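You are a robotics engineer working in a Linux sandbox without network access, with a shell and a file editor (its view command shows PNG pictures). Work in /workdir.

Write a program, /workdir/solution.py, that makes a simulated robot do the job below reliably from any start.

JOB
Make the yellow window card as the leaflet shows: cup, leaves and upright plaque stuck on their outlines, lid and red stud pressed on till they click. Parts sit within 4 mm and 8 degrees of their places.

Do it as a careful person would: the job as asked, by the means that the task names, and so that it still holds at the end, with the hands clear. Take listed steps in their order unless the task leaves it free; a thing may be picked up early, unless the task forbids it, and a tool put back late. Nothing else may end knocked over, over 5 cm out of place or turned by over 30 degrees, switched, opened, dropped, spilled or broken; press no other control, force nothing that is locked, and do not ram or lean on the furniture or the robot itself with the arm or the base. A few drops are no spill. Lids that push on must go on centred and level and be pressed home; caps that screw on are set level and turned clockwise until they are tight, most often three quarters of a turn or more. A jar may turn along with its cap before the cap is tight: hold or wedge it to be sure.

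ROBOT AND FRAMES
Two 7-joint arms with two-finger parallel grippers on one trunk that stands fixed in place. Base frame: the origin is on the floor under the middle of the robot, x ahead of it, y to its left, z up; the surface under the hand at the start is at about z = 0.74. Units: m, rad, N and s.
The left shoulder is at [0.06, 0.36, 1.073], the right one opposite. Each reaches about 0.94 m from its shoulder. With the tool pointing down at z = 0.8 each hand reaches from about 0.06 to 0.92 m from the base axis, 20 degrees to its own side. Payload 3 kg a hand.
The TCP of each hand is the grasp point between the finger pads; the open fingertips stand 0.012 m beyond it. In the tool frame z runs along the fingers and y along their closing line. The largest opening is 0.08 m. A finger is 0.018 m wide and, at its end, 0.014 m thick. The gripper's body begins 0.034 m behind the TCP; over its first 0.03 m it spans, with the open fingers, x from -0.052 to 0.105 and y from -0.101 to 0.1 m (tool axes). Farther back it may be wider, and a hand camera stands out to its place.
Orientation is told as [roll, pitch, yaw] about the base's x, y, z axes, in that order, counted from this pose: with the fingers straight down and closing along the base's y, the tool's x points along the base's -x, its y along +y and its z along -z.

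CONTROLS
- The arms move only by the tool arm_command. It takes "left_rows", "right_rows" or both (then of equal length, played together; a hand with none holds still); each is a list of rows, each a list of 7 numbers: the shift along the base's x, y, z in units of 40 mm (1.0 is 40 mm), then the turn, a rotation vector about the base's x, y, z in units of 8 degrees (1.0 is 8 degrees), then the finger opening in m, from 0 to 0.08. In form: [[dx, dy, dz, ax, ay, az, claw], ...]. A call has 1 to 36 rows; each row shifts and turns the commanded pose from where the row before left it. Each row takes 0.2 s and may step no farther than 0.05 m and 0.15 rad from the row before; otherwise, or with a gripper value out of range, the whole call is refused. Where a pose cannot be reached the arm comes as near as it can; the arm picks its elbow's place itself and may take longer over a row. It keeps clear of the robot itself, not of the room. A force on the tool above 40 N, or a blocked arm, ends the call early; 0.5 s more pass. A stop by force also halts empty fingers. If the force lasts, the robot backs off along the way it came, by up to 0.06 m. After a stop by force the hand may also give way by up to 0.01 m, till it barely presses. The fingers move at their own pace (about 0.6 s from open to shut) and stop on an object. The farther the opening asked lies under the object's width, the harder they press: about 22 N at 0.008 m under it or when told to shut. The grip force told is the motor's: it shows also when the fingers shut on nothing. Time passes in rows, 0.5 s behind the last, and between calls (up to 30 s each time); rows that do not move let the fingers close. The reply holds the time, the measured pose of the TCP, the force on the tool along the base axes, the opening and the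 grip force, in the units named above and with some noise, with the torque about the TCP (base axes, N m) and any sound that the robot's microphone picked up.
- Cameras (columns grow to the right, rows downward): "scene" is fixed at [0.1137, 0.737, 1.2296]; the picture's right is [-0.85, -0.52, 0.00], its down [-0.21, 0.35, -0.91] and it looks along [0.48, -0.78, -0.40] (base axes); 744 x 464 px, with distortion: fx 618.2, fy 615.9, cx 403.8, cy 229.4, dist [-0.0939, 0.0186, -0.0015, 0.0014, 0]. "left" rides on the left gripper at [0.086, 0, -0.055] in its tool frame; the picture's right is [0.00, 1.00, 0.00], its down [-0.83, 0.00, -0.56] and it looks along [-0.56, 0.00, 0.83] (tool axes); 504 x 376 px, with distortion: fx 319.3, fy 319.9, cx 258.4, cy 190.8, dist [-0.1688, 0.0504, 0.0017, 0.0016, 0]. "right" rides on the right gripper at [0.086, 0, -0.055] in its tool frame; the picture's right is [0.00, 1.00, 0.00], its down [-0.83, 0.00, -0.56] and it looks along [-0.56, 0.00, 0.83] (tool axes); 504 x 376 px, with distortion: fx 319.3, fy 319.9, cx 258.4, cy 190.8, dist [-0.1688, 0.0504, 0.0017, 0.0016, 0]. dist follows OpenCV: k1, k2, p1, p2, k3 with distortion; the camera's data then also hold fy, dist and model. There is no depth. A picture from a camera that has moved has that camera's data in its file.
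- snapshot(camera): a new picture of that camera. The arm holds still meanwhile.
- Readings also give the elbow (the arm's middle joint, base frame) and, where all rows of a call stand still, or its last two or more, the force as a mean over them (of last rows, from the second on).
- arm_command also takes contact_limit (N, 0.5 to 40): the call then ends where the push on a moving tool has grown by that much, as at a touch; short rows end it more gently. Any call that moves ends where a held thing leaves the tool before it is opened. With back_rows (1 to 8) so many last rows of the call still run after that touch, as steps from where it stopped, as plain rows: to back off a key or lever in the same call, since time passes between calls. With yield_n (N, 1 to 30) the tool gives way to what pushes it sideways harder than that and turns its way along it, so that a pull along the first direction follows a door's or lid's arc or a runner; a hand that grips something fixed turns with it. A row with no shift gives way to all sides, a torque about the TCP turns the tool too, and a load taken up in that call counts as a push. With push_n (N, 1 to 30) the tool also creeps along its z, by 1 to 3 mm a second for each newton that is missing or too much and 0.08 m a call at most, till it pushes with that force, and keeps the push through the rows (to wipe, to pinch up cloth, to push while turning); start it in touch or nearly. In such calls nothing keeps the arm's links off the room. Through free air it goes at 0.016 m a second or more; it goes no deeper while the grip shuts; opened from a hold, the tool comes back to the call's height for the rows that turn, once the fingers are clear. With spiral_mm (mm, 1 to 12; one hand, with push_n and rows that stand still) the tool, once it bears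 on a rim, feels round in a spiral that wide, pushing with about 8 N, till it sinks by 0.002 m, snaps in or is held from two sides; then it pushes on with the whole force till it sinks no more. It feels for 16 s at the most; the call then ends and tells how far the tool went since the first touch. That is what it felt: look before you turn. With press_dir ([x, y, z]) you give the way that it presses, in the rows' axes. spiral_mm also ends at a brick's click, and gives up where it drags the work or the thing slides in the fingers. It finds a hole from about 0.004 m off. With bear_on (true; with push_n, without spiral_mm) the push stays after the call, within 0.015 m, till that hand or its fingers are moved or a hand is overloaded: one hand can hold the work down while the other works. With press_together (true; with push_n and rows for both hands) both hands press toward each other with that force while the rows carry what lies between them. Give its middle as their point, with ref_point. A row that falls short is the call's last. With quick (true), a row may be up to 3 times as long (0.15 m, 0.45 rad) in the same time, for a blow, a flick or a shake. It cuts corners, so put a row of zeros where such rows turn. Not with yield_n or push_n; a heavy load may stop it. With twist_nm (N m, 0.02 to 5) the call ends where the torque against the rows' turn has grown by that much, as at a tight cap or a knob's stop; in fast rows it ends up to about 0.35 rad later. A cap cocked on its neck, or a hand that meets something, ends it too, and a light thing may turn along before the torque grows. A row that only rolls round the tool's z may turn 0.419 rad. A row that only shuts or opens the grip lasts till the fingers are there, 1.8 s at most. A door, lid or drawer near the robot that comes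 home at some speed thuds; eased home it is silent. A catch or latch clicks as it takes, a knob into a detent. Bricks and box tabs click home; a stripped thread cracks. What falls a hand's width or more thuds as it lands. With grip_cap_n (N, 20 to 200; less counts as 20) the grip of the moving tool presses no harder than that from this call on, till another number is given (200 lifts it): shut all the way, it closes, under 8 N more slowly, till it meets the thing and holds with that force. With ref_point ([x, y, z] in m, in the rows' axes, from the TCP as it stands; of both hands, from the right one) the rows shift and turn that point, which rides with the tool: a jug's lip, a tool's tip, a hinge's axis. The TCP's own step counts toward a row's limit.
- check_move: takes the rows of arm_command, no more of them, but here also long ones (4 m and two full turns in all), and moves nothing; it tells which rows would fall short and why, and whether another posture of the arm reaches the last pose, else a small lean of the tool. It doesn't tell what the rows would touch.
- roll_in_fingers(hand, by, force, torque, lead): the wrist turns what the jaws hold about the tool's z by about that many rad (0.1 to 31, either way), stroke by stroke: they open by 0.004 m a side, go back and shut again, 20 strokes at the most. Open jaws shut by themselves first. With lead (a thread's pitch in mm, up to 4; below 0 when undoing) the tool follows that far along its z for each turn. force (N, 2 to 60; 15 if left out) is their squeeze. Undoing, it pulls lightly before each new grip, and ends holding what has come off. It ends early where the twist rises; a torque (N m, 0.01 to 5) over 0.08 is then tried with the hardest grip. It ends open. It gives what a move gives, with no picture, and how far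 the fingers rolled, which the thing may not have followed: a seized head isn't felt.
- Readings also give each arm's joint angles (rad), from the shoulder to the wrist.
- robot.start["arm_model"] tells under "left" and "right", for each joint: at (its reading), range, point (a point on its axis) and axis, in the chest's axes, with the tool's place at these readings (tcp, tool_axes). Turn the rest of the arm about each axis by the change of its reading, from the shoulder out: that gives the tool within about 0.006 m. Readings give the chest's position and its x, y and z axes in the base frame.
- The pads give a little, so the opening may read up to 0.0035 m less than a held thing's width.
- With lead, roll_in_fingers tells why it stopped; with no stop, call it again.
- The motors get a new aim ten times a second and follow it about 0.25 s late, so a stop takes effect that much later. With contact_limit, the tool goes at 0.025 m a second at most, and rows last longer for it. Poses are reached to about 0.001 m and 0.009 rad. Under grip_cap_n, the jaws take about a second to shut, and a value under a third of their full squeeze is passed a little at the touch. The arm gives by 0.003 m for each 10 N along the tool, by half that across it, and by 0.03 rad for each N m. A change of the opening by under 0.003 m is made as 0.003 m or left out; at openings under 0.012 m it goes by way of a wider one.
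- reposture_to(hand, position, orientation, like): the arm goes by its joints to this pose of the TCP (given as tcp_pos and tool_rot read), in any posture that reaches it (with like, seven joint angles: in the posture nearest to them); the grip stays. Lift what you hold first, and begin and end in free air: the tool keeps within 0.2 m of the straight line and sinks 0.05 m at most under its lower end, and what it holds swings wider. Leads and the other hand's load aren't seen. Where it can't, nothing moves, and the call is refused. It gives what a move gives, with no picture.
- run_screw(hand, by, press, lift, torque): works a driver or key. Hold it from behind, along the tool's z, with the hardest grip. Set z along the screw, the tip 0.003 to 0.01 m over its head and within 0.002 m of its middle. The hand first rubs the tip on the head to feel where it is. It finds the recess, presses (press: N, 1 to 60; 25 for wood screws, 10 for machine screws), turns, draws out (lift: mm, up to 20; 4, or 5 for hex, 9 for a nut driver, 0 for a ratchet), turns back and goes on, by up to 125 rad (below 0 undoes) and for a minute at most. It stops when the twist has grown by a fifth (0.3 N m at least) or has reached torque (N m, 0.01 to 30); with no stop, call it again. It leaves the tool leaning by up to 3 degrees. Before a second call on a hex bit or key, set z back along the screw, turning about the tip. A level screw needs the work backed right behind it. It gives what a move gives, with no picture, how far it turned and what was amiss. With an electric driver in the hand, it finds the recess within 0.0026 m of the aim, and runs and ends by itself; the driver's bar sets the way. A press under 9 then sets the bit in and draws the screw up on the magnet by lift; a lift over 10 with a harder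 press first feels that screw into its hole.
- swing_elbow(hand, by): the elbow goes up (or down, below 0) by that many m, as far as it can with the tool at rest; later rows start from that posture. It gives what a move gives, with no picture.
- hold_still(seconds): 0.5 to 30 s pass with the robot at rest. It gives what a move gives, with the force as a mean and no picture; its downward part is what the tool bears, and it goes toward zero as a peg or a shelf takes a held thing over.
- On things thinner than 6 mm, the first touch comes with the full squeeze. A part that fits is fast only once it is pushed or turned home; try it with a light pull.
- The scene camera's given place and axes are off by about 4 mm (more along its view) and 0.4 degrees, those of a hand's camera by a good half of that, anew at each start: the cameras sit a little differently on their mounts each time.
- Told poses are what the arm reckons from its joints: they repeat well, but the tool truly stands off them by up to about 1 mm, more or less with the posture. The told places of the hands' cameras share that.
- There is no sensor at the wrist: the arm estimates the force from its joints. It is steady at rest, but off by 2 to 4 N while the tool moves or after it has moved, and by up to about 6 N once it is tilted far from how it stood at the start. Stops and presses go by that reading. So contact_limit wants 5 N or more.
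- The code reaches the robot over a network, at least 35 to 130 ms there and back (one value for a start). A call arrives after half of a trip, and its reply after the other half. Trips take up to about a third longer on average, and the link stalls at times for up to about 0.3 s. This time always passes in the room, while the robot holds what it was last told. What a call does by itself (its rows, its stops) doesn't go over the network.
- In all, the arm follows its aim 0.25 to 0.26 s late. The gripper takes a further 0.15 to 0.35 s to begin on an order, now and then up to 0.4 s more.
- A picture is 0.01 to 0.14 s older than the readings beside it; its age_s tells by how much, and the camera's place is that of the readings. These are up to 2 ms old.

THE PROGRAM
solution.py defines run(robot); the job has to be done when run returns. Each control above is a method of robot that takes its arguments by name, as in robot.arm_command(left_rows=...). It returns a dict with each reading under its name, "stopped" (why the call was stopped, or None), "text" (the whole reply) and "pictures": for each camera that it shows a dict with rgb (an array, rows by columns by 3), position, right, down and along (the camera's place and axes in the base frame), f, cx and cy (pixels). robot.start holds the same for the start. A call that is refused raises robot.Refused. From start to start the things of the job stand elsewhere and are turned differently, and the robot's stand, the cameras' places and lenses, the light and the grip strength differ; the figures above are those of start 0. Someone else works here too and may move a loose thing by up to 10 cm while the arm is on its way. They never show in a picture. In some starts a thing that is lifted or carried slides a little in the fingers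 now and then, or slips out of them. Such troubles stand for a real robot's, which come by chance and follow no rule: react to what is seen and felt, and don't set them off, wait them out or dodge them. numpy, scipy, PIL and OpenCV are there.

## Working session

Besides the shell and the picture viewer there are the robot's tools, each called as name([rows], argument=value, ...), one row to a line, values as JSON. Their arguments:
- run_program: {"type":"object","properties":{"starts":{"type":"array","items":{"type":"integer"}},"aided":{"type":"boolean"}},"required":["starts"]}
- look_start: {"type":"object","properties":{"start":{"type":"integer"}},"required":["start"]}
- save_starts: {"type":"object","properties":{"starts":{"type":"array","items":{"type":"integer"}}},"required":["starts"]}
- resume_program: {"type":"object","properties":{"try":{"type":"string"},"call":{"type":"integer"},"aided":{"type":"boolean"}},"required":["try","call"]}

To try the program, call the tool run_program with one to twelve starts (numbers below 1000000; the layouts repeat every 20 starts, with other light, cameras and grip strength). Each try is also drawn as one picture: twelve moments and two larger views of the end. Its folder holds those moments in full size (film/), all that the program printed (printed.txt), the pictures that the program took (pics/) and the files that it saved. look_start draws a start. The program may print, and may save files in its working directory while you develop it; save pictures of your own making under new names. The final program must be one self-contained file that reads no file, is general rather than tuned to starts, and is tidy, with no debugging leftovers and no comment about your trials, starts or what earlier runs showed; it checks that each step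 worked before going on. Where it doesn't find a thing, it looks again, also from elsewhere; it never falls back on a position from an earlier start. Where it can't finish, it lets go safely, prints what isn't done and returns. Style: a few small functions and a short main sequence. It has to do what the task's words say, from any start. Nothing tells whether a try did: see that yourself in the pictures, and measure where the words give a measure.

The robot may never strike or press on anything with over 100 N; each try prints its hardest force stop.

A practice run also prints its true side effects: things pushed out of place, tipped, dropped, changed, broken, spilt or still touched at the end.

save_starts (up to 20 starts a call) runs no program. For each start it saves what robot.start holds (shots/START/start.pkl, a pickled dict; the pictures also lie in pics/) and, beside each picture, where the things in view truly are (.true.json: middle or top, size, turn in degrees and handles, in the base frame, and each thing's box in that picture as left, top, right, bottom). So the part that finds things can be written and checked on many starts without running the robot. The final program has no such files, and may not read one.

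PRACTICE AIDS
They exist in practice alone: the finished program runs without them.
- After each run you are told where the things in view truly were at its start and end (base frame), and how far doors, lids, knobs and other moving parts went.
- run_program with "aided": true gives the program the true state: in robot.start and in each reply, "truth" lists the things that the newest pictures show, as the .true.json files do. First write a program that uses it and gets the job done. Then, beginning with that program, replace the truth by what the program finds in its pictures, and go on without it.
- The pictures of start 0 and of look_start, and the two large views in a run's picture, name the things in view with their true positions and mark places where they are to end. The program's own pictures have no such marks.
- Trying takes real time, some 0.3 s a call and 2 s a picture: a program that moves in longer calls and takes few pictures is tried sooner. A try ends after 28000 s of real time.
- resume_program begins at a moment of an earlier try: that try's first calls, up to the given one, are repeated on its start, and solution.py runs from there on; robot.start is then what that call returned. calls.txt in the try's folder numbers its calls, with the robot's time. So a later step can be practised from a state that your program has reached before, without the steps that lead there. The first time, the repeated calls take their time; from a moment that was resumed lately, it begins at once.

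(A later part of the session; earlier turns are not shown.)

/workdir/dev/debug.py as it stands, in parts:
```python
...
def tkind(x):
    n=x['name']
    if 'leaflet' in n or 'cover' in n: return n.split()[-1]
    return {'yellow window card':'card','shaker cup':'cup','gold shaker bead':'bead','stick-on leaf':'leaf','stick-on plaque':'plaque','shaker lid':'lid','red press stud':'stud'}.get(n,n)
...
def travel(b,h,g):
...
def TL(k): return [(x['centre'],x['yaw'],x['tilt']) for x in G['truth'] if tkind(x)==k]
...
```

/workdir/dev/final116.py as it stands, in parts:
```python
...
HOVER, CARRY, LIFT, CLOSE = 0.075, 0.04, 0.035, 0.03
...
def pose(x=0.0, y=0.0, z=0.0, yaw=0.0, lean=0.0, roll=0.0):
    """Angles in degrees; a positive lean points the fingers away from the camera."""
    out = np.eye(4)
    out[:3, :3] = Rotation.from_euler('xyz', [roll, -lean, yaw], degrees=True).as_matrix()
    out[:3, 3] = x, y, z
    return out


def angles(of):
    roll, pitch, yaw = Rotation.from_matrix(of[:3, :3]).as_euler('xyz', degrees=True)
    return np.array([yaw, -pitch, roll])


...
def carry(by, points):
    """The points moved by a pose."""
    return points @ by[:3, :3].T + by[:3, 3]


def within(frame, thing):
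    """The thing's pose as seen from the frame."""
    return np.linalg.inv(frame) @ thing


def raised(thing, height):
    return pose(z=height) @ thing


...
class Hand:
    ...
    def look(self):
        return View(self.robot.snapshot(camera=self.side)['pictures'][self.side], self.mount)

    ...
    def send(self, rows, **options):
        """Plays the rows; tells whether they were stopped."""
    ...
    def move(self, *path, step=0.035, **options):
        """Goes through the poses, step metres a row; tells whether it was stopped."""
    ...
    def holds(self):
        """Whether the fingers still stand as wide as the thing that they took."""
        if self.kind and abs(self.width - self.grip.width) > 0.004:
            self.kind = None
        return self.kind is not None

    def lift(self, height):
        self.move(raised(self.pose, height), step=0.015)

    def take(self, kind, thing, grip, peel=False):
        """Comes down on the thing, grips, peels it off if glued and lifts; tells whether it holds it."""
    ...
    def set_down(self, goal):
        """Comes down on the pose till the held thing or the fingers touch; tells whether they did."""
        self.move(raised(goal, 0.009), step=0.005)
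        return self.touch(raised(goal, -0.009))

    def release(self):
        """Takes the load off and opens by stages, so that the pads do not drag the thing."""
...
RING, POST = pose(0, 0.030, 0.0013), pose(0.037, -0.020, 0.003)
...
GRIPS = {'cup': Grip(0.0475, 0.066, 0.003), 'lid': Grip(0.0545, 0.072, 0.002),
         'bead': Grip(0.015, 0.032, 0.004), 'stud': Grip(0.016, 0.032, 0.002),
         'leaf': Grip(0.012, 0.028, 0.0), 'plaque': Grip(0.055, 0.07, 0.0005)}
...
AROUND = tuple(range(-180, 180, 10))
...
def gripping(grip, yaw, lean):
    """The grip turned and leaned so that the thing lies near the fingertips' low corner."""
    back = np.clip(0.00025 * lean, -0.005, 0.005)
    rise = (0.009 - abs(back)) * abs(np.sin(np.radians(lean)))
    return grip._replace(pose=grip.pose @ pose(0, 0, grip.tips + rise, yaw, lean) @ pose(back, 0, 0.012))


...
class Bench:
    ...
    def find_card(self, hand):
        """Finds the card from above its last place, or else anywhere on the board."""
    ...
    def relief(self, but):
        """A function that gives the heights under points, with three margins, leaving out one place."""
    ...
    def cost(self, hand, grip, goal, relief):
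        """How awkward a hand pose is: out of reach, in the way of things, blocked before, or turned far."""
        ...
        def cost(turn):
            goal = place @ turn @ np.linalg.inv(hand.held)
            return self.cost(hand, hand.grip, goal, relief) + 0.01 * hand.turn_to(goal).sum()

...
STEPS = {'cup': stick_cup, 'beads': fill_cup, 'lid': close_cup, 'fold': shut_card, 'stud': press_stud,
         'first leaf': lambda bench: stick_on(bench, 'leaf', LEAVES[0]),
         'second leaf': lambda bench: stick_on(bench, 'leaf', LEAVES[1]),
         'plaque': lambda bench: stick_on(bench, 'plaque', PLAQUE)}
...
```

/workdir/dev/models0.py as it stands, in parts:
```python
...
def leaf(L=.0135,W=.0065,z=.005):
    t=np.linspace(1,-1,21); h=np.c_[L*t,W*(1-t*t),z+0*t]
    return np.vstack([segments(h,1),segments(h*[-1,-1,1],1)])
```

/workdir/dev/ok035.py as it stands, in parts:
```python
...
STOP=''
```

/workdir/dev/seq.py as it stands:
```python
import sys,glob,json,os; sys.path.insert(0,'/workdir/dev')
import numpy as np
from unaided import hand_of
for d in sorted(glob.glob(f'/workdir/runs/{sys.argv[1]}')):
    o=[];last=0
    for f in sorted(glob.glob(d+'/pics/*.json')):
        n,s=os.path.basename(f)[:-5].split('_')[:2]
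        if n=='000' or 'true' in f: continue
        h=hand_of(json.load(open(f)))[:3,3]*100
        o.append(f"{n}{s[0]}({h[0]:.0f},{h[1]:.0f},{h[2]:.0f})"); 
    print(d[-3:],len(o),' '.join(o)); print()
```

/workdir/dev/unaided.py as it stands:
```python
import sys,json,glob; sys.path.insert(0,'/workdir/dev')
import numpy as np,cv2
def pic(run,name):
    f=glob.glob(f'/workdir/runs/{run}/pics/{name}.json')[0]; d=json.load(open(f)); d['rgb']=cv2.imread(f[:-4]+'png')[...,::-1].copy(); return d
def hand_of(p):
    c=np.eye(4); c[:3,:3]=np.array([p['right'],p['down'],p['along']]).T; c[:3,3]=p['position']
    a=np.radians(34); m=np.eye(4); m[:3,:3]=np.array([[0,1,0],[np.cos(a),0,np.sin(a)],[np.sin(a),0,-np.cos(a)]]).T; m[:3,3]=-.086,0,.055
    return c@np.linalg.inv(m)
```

View /workdir/runs/117_start434/film.png

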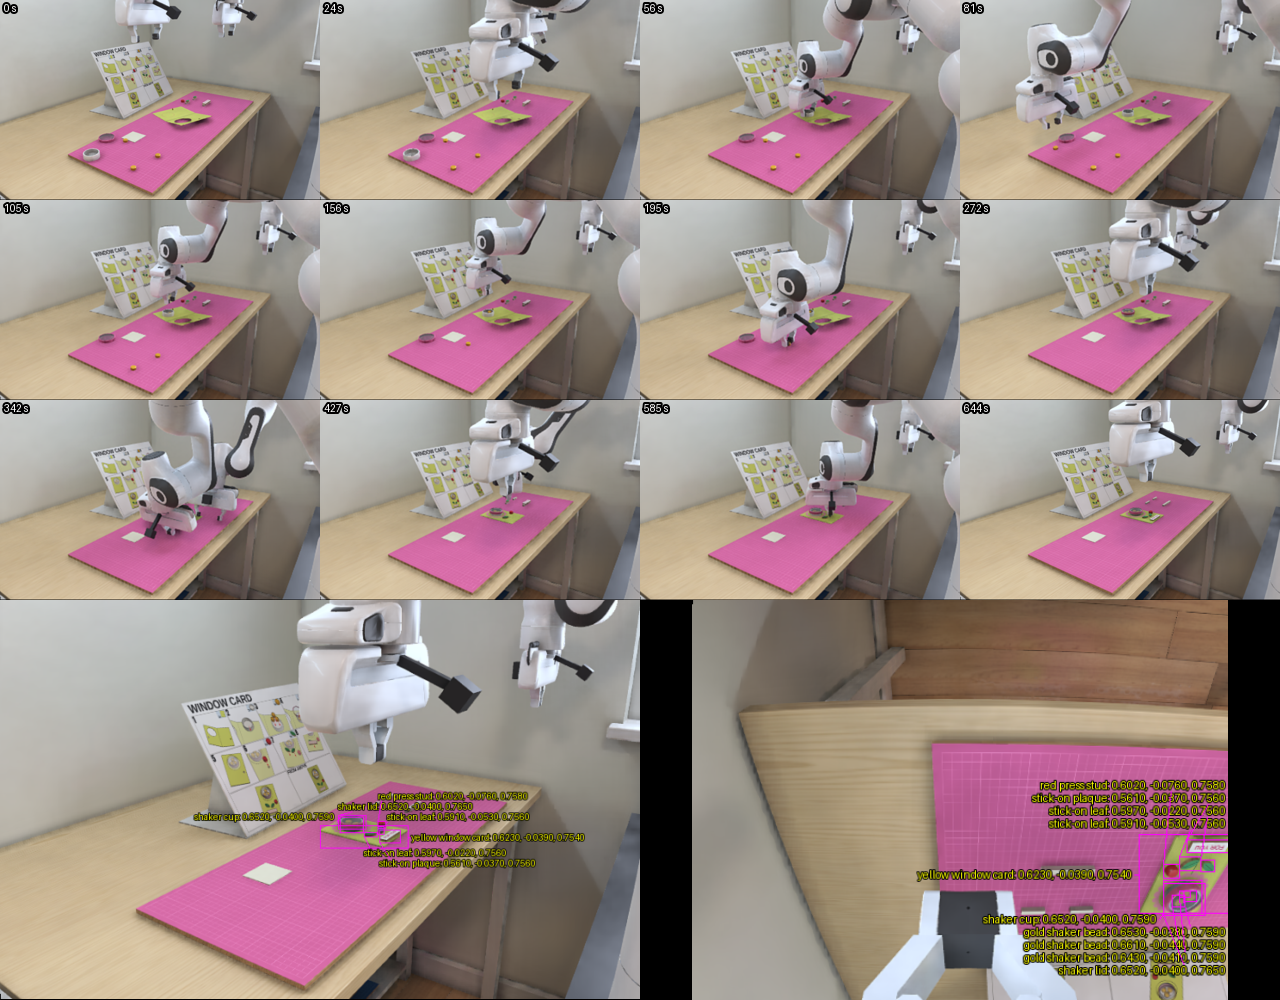

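```bash
cd /workdir && python dev/seq.py '116_*' | sed 's/^\(... [0-9]*\) \([^ ]* \)\{4\}/\1 /'
```

```text
420 66 026l(58,13,84) 029l(58,13,80) 036l(65,-8,81) 039l(65,-9,78) 048l(65,-9,85) 057l(65,-9,85) 060l(53,12,84) 062l(53,12,80) 070l(65,-8,82) 072l(65,-8,80) 083l(65,-7,85) 086l(47,29,84) 088l(47,29,80) 095l(65,-9,82) 098l(65,-9,80) 108l(64,-9,85) 116r(51,-8,84) 118r(51,-8,80) 120r(51,-18,84) 123r(51,-18,79) 130r(66,-8,82) 132r(66,-9,80) 142r(66,-9,85) 149l(67,32,84) 152l(67,32,80) 158l(65,-9,85) 161l(65,-8,79) 169l(65,-9,85) 177l(65,-8,85) 185l(65,-9,85) 192r(45,-16,84) 194r(45,-16,79) 209r(58,-20,84) 211r(65,-9,85) 216r(65,-8,81) 226r(65,-3,85) 234r(65,-3,85) 241l(62,-3,95) 257r(60,-7,83) 259r(58,-20,84) 261r(58,-20,80) 268r(60,-7,81) 270r(60,-7,79) 279r(60,-7,85) 286r(68,-30,84) 288r(68,-31,80) 294r(60,-2,81) 296r(60,-2,78) 305r(60,-2,85) 312r(60,-2,85) 315r(68,-23,84) 317r(68,-24,80) 323r(59,-5,81) 325r(59,-4,78) 334r(59,-5,85) 341r(59,-5,85) 343r(60,-27,85) 345r(60,-27,80) 352r(57,-3,81) 354r(56,-3,78) 362r(56,-3,85) 370r(56,-3,85)

421 66 027l(48,12,84) 030l(48,12,80) 037l(58,-0,81) 040l(57,0,78) 050l(57,0,85) 059l(57,0,85) 061l(57,11,84) 064l(57,11,80) 071l(57,-0,82) 073l(57,-0,80) 085l(56,-0,85) 087l(70,9,84) 090l(70,9,80) 097l(58,-0,82) 099l(58,-0,80) 110l(58,-0,85) 118r(75,-5,84) 120r(75,-5,80) 127r(57,1,82) 129r(57,1,80) 139r(57,1,85) 146l(76,25,84) 149l(76,25,80) 156l(57,0,85) 158l(57,0,79) 167l(57,0,85) 175l(58,0,85) 183l(58,-0,85) 190r(75,-28,84) 192r(75,-28,79) 194r(71,-24,84) 196r(71,-24,79) 210r(62,-18,84) 213r(57,-0,85) 218r(57,-0,81) 228r(65,-3,85) 236r(65,-3,85) 243l(62,-3,95) 258r(60,-7,83) 261r(62,-18,84) 263r(62,-18,80) 269r(60,-7,81) 271r(60,-7,79) 281r(60,-7,85) 287r(68,-31,84) 290r(68,-31,80) 296r(60,-2,80) 298r(60,-2,78) 307r(60,-2,85) 314r(60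,-2,85) 316r(68,-24,84) 318r(68,-24,80) 325r(59,-5,81) 327r(59,-5,78) 335r(59,-5,85) 343r(59,-5,85) 345r(60,-27,84) 347r(60,-27,80) 353r(57,-3,81) 355r(56,-3,78) 364r(56,-3,85) 371r(56,-3,85)

422 66 027l(70,40,84) 030l(70,39,80) 037l(66,4,81) 040l(66,4,78) 050l(66,4,85) 059l(66,4,85) 062l(87,37,84) 064l(86,37,80) 072l(66,3,82) 074l(67,3,80) 085l(67,3,85) 088l(76,19,84) 090l(76,19,80) 097l(66,4,82) 099l(66,4,80) 110l(66,5,85) 113l(77,31,84) 115l(77,31,80) 126l(77,31,84) 129l(77,31,80) 136l(65,4,82) 138l(65,4,80) 148l(65,4,85) 150l(60,24,84) 153l(59,24,79) 159l(66,4,85) 162l(66,4,79) 171l(66,4,85) 179l(66,4,85) 186l(66,4,85) 193r(66,3,85) 199r(66,3,81) 209r(70,-2,85) 217r(70,-2,85) 224l(67,-2,95) 240r(66,-6,83) 242r(68,-21,84) 244r(68,-21,79) 251r(66,-7,81) 253r(66,-7,78) 262r(66,-7,85) 269r(83,-20,85) 271r(83,-21,80) 277r(65,-2,81) 279r(65,-1,78) 288r(65,-1,85) 296r(65,-1,85) 298r(83,-14,85) 300r(83,-13,80) 314r(72,-23,84) 316r(72,-23,84) 318r(72,-24,80) 324r(64,-4,81) 327r(64,-4,78) 335r(64,-4,85) 342r(64,-5,85) 345r(75,-17,85) 347r(75,-17,80) 353r(62,-3,81) 355r(62,-3,78) 363r(62,-3,85) 371r(61,-3,85)

423 65 026l(54,30,84) 029l(54,30,80) 036l(60,9,81) 039l(59,9,78) 048l(59,9,85) 057l(59,9,85) 060l(56,42,84) 062l(56,42,80) 070l(59,9,82) 072l(59,9,80) 083l(58,9,85) 086l(52,38,84) 088l(52,38,80) 095l(60,8,82) 098l(60,8,80) 108l(60,8,85) 111l(74,33,84) 113l(76,33,83) 115l(76,33,79) 122l(60,9,82) 125l(60,9,80) 135l(60,9,85) 137l(70,37,84) 140l(70,37,79) 147l(59,9,85) 149l(59,9,79) 158l(59,9,85) 166l(59,9,85) 174l(60,9,85) 181r(72,-0,84) 183r(72,-0,79) 198r(52,-18,84) 205l(59,9,85) 210l(60,9,81) 220l(65,-3,85) 228l(65,-3,85) 230l(62,-3,95) 246r(60,-6,83) 248r(52,-18,84) 250r(52,-18,79) 257r(60,-7,81) 259r(60,-7,78) 269r(60,-7,85) 275r(68,-21,84) 278r(68,-21,80) 284r(59,-2,81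) 286r(59,-2,78) 295r(60,-2,85) 302r(60,-2,85) 304r(68,-14,85) 306r(68,-14,80) 313r(59,-5,81) 315r(59,-5,78) 323r(59,-5,85) 331r(59,-5,85) 333r(60,-17,85) 335r(60,-17,80) 341r(56,-3,81) 344r(56,-3,78) 352r(56,-3,85) 359r(56,-3,85)

424 61 026l(80,26,84) 029l(80,26,80) 036l(63,-3,81) 038l(63,-3,78) 048l(63,-3,85) 057l(63,-3,85) 060l(50,15,84) 062l(50,15,80) 070l(64,-3,82) 072l(64,-3,80) 083l(64,-3,85) 091r(52,1,84) 093r(53,1,80) 100r(62,-3,82) 102r(62,-3,80) 113r(62,-2,85) 115r(53,-8,84) 118r(53,-9,80) 124r(63,-4,82) 127r(62,-4,80) 137r(62,-4,85) 144l(72,36,84) 146l(72,36,79) 153l(63,-3,85) 155l(63,-3,79) 164l(63,-3,85) 172l(63,-3,85) 180l(63,-3,85) 183l(63,-3,85) 188l(63,-3,81) 198l(65,-3,85) 206l(65,-3,85) 208l(62,-3,95) 225r(60,-7,83) 227r(71,-39,84) 229r(71,-39,80) 236r(61,-7,81) 238r(61,-7,79) 247r(61,-7,85) 254r(73,-30,84) 256r(73,-30,80) 262r(60,-2,81) 265r(60,-2,78) 273r(60,-2,85) 281r(60,-2,85) 283r(73,-23,85) 285r(73,-23,80) 291r(60,-5,81) 294r(60,-5,78) 302r(60,-5,85) 310r(59,-5,85) 312r(65,-27,85) 314r(65,-27,80) 320r(57,-3,81) 322r(57,-4,78) 331r(57,-4,85) 338r(56,-4,85)

425 64 026l(56,14,84) 029l(56,14,80) 036l(74,6,81) 039l(74,6,78) 048l(74,6,85) 057l(74,6,85) 060l(61,23,84) 062l(60,23,80) 070l(75,6,82) 072l(75,6,80) 083l(75,7,85) 086l(68,32,84) 088l(68,32,80) 095l(74,5,82) 098l(74,5,80) 108l(73,5,85) 111l(73,43,84) 113l(73,43,80) 121l(75,5,82) 123l(75,5,80) 133l(75,5,85) 136l(76,28,84) 138l(76,28,80) 145l(74,6,85) 147l(74,6,79) 156l(74,6,85) 164l(74,6,85) 172l(74,6,85) 179r(78,-29,84) 181r(79,-29,79) 196r(62,-18,84) 203l(74,5,85) 208l(75,5,81) 218l(65,-3,85) 226l(65,-3,85) 228l(62,-3,95) 244r(60,-7,83) 247r(62,-18,84) 249r(62,-18,80) 255r(60,-7,81) 257r(60,-7,78) 267r(60,-7,85) 274r(78,-21,84) 276r(78,-20,80) 282r(60,-2,81) 284r(60,-2,78) 293r(60,-2,85) 300r(60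,-2,85) 302r(78,-13,84) 304r(78,-13,80) 311r(59,-5,81) 313r(59,-4,78) 322r(59,-4,85) 329r(59,-4,85) 331r(70,-17,85) 333r(70,-17,80) 340r(56,-3,81) 342r(56,-3,78) 350r(56,-3,85) 358r(56,-3,85)

426 61 021r(57,11,84) 023r(57,11,79) 031r(75,-13,81) 033r(75,-13,78) 043r(75,-13,85) 051r(75,-13,85) 054r(64,13,84) 057r(64,13,80) 064r(75,-13,82) 066r(75,-13,80) 077r(75,-12,85) 080r(59,-6,83) 082r(59,-7,80) 089r(74,-14,82) 092r(74,-14,80) 102r(74,-14,85) 105r(62,-10,84) 107r(62,-10,80) 114r(76,-14,82) 116r(76,-14,80) 127r(76,-14,85) 134l(80,8,84) 136l(80,8,80) 143l(75,-14,85) 146l(75,-14,79) 155l(75,-14,85) 163l(76,-14,85) 171l(75,-14,85) 178r(75,-14,85) 183r(75,-14,81) 193r(65,-3,85) 201r(65,-3,85) 208l(62,-4,95) 224r(60,-7,83) 227r(75,-21,84) 229r(75,-21,79) 235r(60,-8,81) 237r(60,-8,78) 247r(60,-8,85) 254r(78,-36,84) 256r(78,-36,80) 262r(60,-3,81) 264r(60,-3,78) 273r(60,-3,85) 280r(60,-2,85) 283r(78,-28,84) 285r(78,-28,80) 291r(59,-5,81) 293r(59,-5,78) 302r(59,-5,85) 309r(59,-5,85) 312r(70,-32,85) 314r(70,-32,80) 320r(56,-3,81) 322r(56,-4,78) 331r(56,-4,85) 338r(56,-4,85)

427 64 027l(49,32,84) 029l(49,32,79) 037l(55,16,81) 039l(55,16,78) 049l(55,16,85) 058l(55,16,85) 061l(54,44,84) 063l(54,44,80) 071l(56,16,82) 073l(56,16,80) 084l(56,16,85) 087l(67,32,84) 089l(67,32,80) 096l(54,16,82) 099l(54,16,80) 109l(54,17,85) 112l(42,9,83) 114l(42,9,80) 121l(55,15,82) 123l(54,15,80) 133l(54,15,85) 136l(64,41,84) 138l(64,41,79) 145l(55,16,85) 147l(55,16,79) 156l(55,16,85) 164l(55,16,85) 172l(55,16,85) 179r(71,-26,83) 181r(71,-26,78) 196r(47,-18,84) 203l(55,15,85) 208l(55,16,81) 218l(61,-2,85) 226l(61,-2,85) 228l(58,-2,95) 244r(56,-6,83) 247r(47,-18,84) 249r(47,-18,80) 255r(56,-7,81) 257r(56,-7,79) 267r(56,-7,85) 274r(63,-21,85) 276r(63,-21,80) 282r(56,-2,81) 284r(56,-1,78) 293r(56,-2,85)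 300r(56,-2,85) 302r(63,-14,85) 304r(63,-14,80) 311r(55,-4,81) 313r(55,-4,78) 322r(55,-4,85) 329r(55,-4,85) 331r(55,-17,84) 333r(55,-17,80) 340r(52,-3,81) 342r(52,-3,78) 350r(52,-3,85) 358r(52,-3,85)

428 73 026l(52,11,84) 029l(52,11,80) 036l(56,-7,81) 039l(56,-7,78) 048l(56,-7,85) 057l(55,-7,85) 060l(65,9,84) 062l(65,9,80) 070l(56,-7,82) 072l(56,-7,80) 083l(57,-8,85) 086l(74,32,84) 088l(74,32,80) 095l(55,-6,82) 098l(55,-6,80) 108l(55,-6,85) 111l(54,29,84) 113l(54,29,80) 120l(55,-8,82) 122l(55,-8,80) 132l(55,-8,85) 135l(61,34,84) 137l(61,34,79) 144l(55,-7,85) 146l(56,-7,79) 155l(56,-7,85) 163l(56,-7,85) 171l(56,-7,85) 178r(56,-7,85) 183r(56,-7,81) 193r(65,-3,85) 201r(65,-3,85) 208l(62,-3,95) 224r(60,-7,83) 227r(57,-21,84) 229r(57,-21,79) 235r(60,-7,81) 237r(60,-7,78) 247r(60,-7,85) 254r(68,-31,84) 256r(68,-31,80) 265r(59,-2,80) 268r(60,-2,85) 274l(70,21,104) 276l(55,21,104) 283r(70,-21,104) 285r(55,-21,104) 292l(71,3,82) 298r(65,-24,84) 300r(66,-24,80) 314r(62,-19,84) 316r(68,-24,85) 318r(68,-24,80) 325r(60,-2,80) 327r(60,-2,78) 335r(60,-2,85) 342r(59,-2,85) 345r(62,-19,84) 347r(62,-20,79) 353r(59,-5,81) 355r(59,-5,78) 363r(59,-5,85) 371r(59,-5,85) 373r(60,-27,85) 375r(60,-27,80) 381r(56,-3,81) 383r(56,-3,78) 392r(56,-3,85) 399r(56,-3,85)

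429 77 027l(69,39,84) 029l(69,39,80) 037l(63,2,81) 040l(63,2,78) 050l(63,2,85) 059l(63,2,85) 061l(63,39,84) 064l(63,39,80) 071l(63,1,82) 074l(63,1,80) 085l(63,0,85) 087l(68,16,84) 090l(68,16,80) 097l(64,2,82) 099l(64,2,80) 110l(64,2,85) 112l(56,39,84) 114l(56,39,80) 122l(62,2,82) 124l(62,2,80) 134l(62,2,85) 137l(49,17,84) 139l(49,17,79) 146l(63,2,85) 148l(63,2,79) 157l(63,2,85) 165l(63,2,85) 173l(63,1,85) 180r(48,7,84) 183r(48,7,79) 197r(54,-18,84) 199r(63,2,85) 205r(63,2,81) 215r(65,-3,85) 218r(65,-3,85) 220r(65,-3,80) 225r(65,-3,81) 227r(65,-3,82) 229r(65,-3,79) 238r(65,-3,85) 246r(65,-3,85) 252l(62,-3,95) 268r(60,-7,83) 270r(54,-18,84) 273r(54,-18,79) 279r(61,-7,81) 281r(61,-7,78) 291r(60,-7,85) 297r(68,-19,85) 299r(68,-19,80) 306r(60,-2,80) 308r(60,-2,78) 316r(60,-2,85) 324r(60,-2,85) 326r(68,-26,85) 328r(68,-26,80) 338r(59,-5,81) 340r(59,-5,85) 342r(64,-22,84) 344r(64,-23,80) 358r(62,-30,84) 360r(62,-30,84) 362r(62,-30,80) 368r(59,-5,81) 370r(59,-5,78) 379r(59,-5,85) 386r(59,-5,85) 388r(60,-22,85) 390r(60,-22,80) 397r(56,-3,81) 399r(56,-3,78) 407r(56,-3,85) 414r(56,-4,85)
```

```bash
cd /workdir && cat > dev/tiles.py <<'EOF'
import sys,glob,cv2,numpy as np
T=[]
for a in sys.argv[2:]:
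    r,ns=a.split(':')
    for n in ns.split(','):
        f=glob.glob(f'/workdir/runs/{r}/pics/{n}_*.png')[0]; im=cv2.resize(cv2.imread(f),(378,282)); cv2.putText(im,f'{r[-3:]}:{n}',(4,20),0,.7,(0,0,0),4); cv2.putText(im,f'{r[-3:]}:{n}',(4,20),0,.7,(255,255,255),1); T.append(im)
c=int(sys.argv[1]); T+=[T[0]*0]*(-len(T)%c)
cv2.imwrite('/tmp/a.png',np.vstack([np.hstack(T[i:i+c]) for i in range(0,len(T),c)]))
EOF
python dev/tiles.py 4 117_start430:138,164 117_start432:202,211,219 117_start434:128,154,333,354,388 117_start435:292,299 117_start439:230,241 117_start431:063 117_start435:114
```

```text
(no output)
```

View /tmp/a.png

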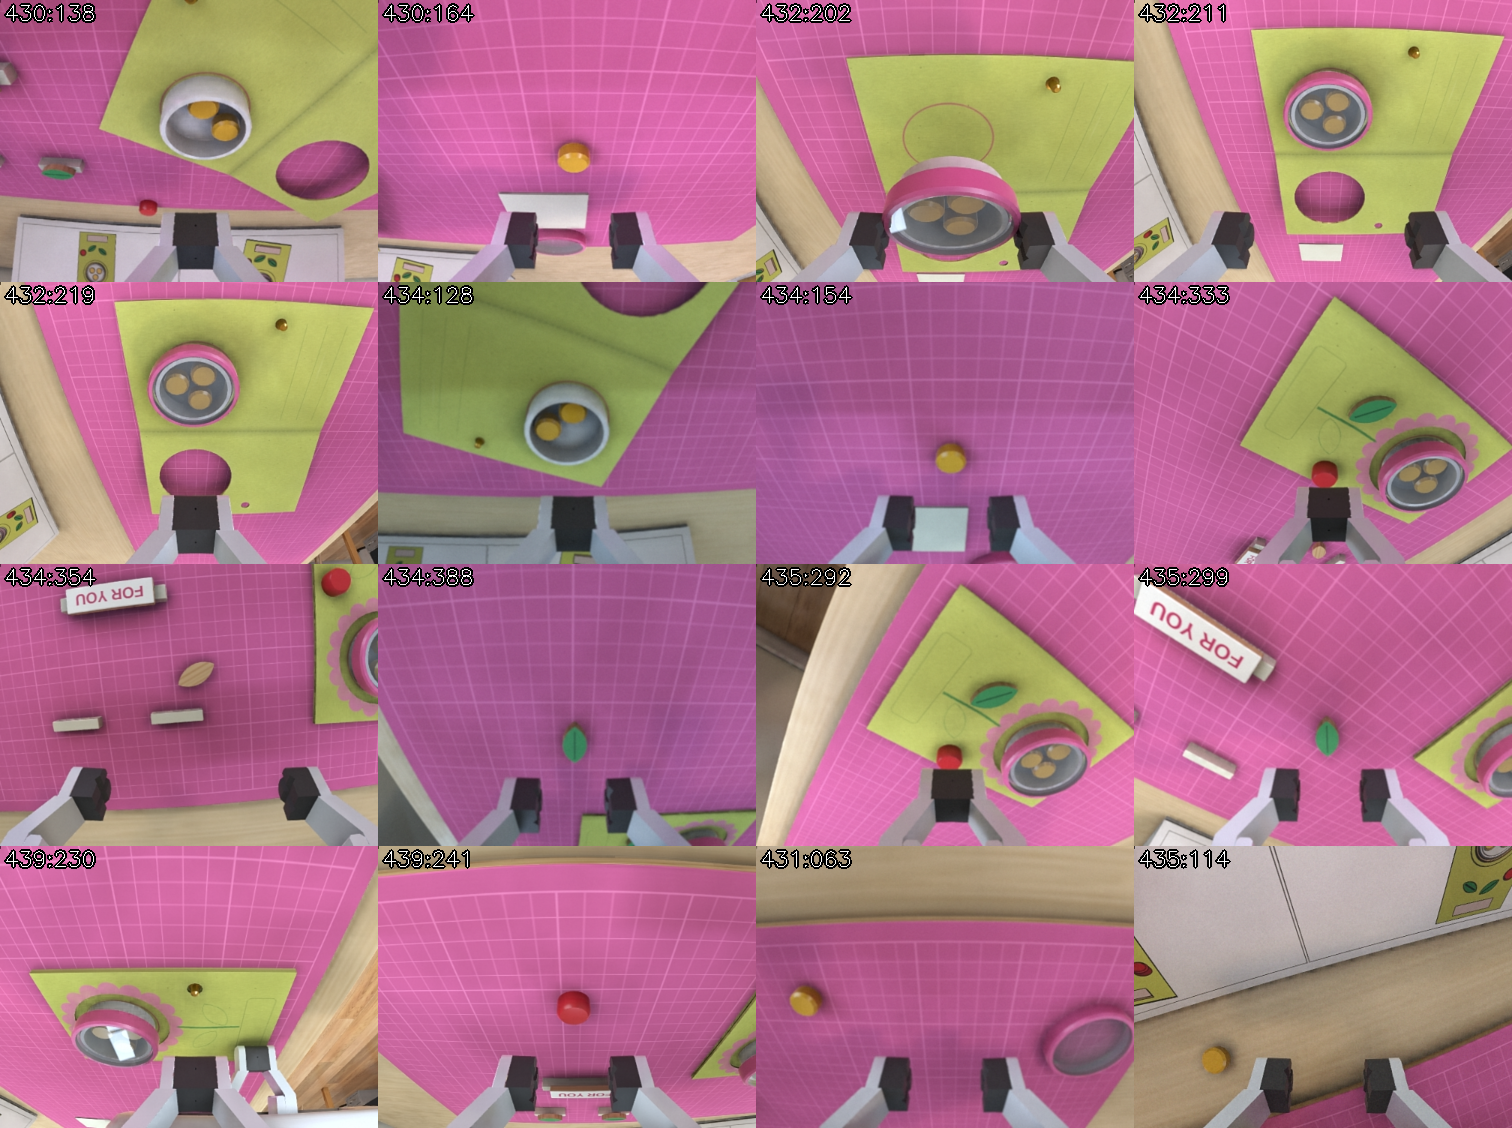

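```bash
cd /workdir && sleep 2; cp /tmp/a.png /tmp/a0.png; sed 's#/tmp/a.png#/tmp/b.png#' dev/tiles.py > /tmp/tiles_b.py; python /tmp/tiles_b.py 4 116_start422:115,126,300,314 116_start428:265,292,298,314 116_start429:215,218,220,225,227,229,338,342
```

```text
(no output)
```

View /tmp/b.png

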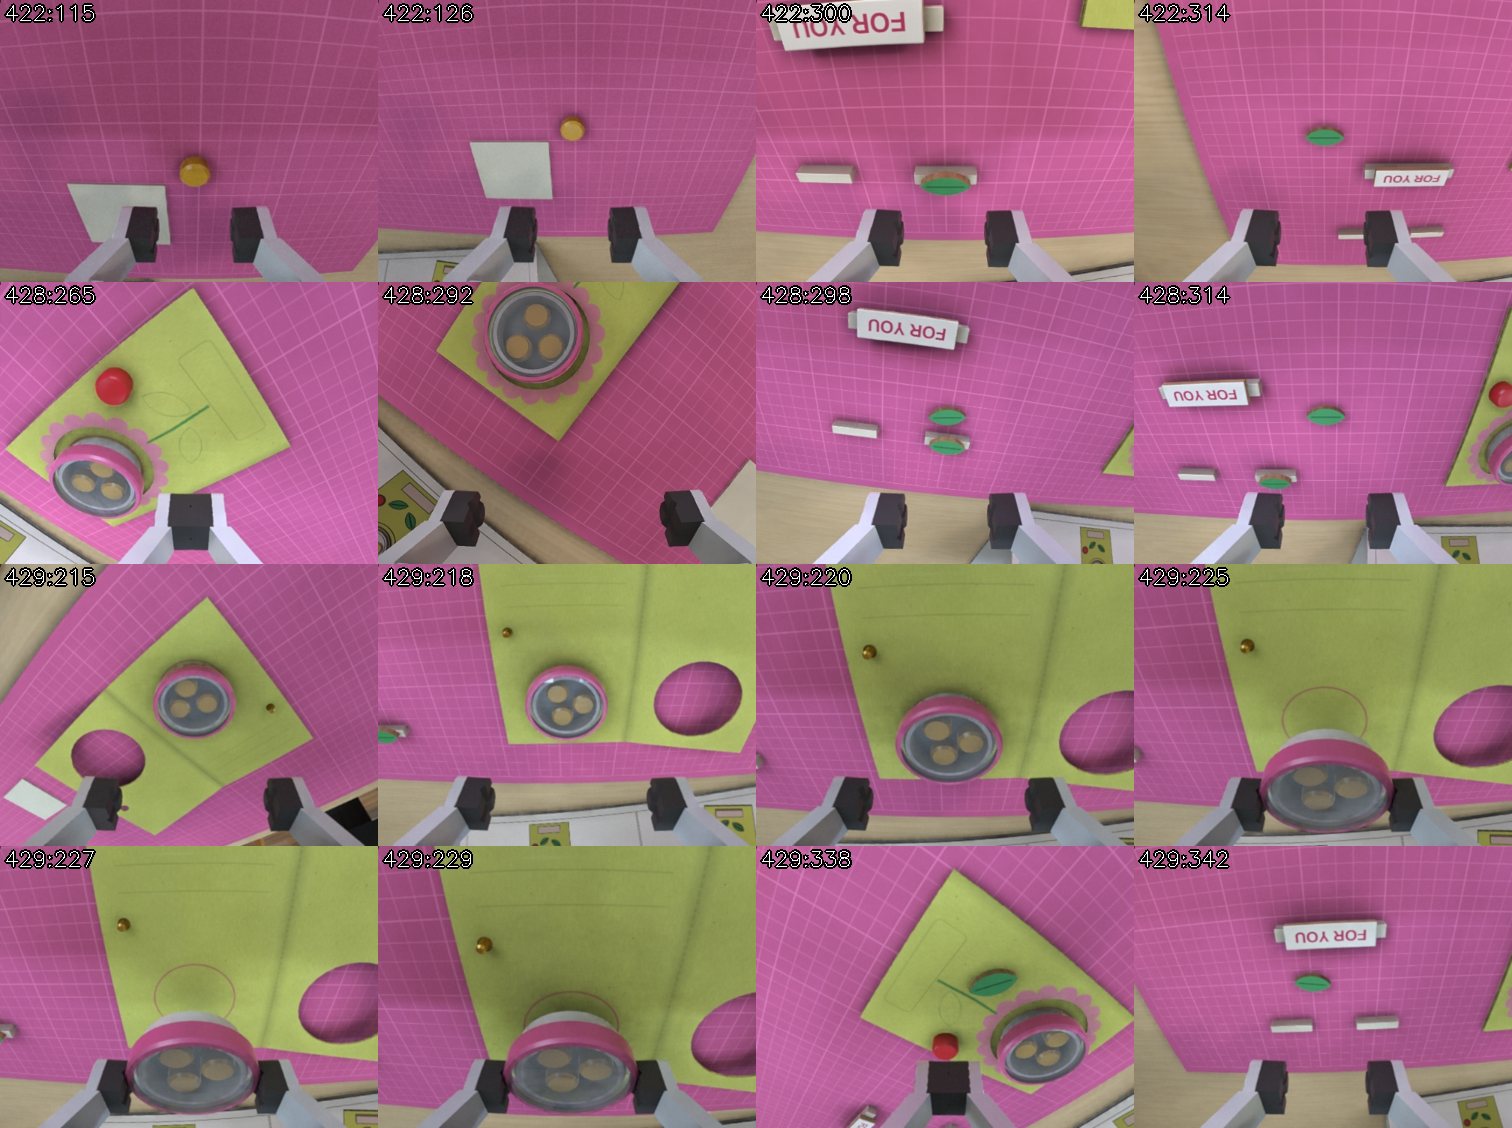

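```bash
cd /workdir
cat dev/mk.sh; sed -n 120,200p dev/debug.py; cat dev/res.sh; cmp solution.py dev/final116.py && echo same
```

```text
#!/bin/bash
# mk.sh          -> final;  mk.sh dev [STOP step] [DROP dict] -> with logging
cd /workdir; cat dev/p1.py dev/p2.py dev/p3.py > solution.py
if [ "$1" = dev ]; then cat dev/debug.py >> solution.py; echo "STOP='$2'; DROP=dict($3)" >> solution.py; fi
python -c "import ast;ast.parse(open('solution.py').read())" && wc -l solution.py
        for i in range(4): h.move(h.pose@pose(.05*(-1)**(i+1))); W.append(h.width)
        h.look(); print(off,W,TL('leaf')); h.kind='leaf'; b.set_aside(h,b.free_spot(t))
    raise Unfinished('dev stop')
_run3=run
def run(robot):
    if STOP=='creep': STEPS['cup']=creep_test
    _run3(robot)
_run4=run
def run(robot):
    if STOP.startswith('from:'):
        global mounting_error
        mounting_error=lambda side,_: np.array(STATE['mount'][side]); robot.start['pictures']={'left':'left','right':'right'}
        for n in list(STEPS)[:list(STEPS).index(STOP[5:])]: del STEPS[n]
        first=STEPS[STOP[5:]]
        def begin(b):
            b.board,b.card,b.card_kind=np.array(STATE['board']),np.array(STATE['card']),STATE['card_kind']
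            b.rails=[(k,np.array(t)) for k,t in STATE['rails']]
            for h in b.hands: h.opening=h.width if h.width>.003 else 0
            b.survey(); first(b)
        STEPS[STOP[5:]]=begin
    _run4(robot)
spy(Bench,'card_stays',lambda r,b,h:f"{r} {true('card',b.card)}")
#!/bin/bash
# res.sh 053_start337 CALL 'second leaf' [drops] : build a solution.py for resume_program (CALL must be an arm_command, hands empty)
cd /workdir; dev/mk.sh dev "from:$3" "$4"
python - "$1" "$2" >> solution.py <<'P'
import sys; sys.path.insert(0,'/workdir/dev')
from shots import get
exec(open('/workdir/dev/p1.py').read())
S=get(sys.argv[1]); s=[s for s in S if s['n']<=int(sys.argv[2])][-1]
seen={(x['name'][9:],tuple(x['centre'])) for a in S[:4] for x in a['truth'] if 'stick-on' in x['name']}
print('STATE=',dict(mount={a['side']:a['mount'].tolist() for a in S},board=s['board'].tolist(),card=s['card'].tolist(),card_kind=s['card_kind'],
  rails=[(k,pose(*c[:2],.753,90*(k=='leaf')).tolist()) for k,c in seen]))
P
same
```

```bash
cd /workdir && cat >> dev/debug.py <<'EOF'
def in_card():
    c=[x for x in G['truth'] if tkind(x)=='card']
    if not c: return {}
    c=c[0]; C=pose(*c['centre'],c['yaw']); o={}
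    for x in G['truth']:
        if tkind(x) in GRIPS: o.setdefault(tkind(x),[]).append(carry(np.linalg.inv(C),np.array(x['centre']))*1000)
    return o
def hold_test(b):
    h=b.right; b.find_card(h); before=in_card(); stud=b.card@POST
    g=gripping(GRIPS['stud'],180,0); g=min((gripping(GRIPS['stud']._replace(opening=.024),y,0) for y in AROUND),key=lambda g:b.cost(h,g,stud@g.pose,b.relief(stud))+.1*abs(angles(stud@g.pose)[0]))
    h.opening=g.opening; b.travel(h,raised(stud@g.pose,CLOSE)); h.look(); T=TL('stud')[0][0]; stud[:2,3]=T[:2]
    ok=h.take('stud',stud,g); h.lift(.12); h.look(); up=TL('card')
    level=h.pose; about=pose(*level[:3,3]); tilts=[about@pose(roll=r)@within(about,level) for r in range(0,86,5)]
    h.move(*tilts); h.send(np.zeros((8,6))); h.look(); tilt=TL('card'); h.move(*tilts[::-1]); held=h.holds()
    h.move(raised(stud@g.pose,.02),step=.015); h.set_down(stud@g.pose); h.release(); b.find_card(h); after=in_card()
    moved={k:round(max(min([np.linalg.norm(p-q) for q in after.get(k,[])],default=99) for p in v),1) for k,v in before.items() if k!='bead'}
    print('HOLD',ok,held,'card z',up and up[0][0][2],'tilt',tilt and tilt[0][2],'moved',{k:float(v) for k,v in moved.items()})
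_run5=run
def run(robot):
    if STOP=='hold': STEPS['hold']=lambda b:hold_test(b); globals()['STOP']='-'
    _run5(robot)
EOF
dev/mk.sh dev hold
```

```text
1404 solution.py
```

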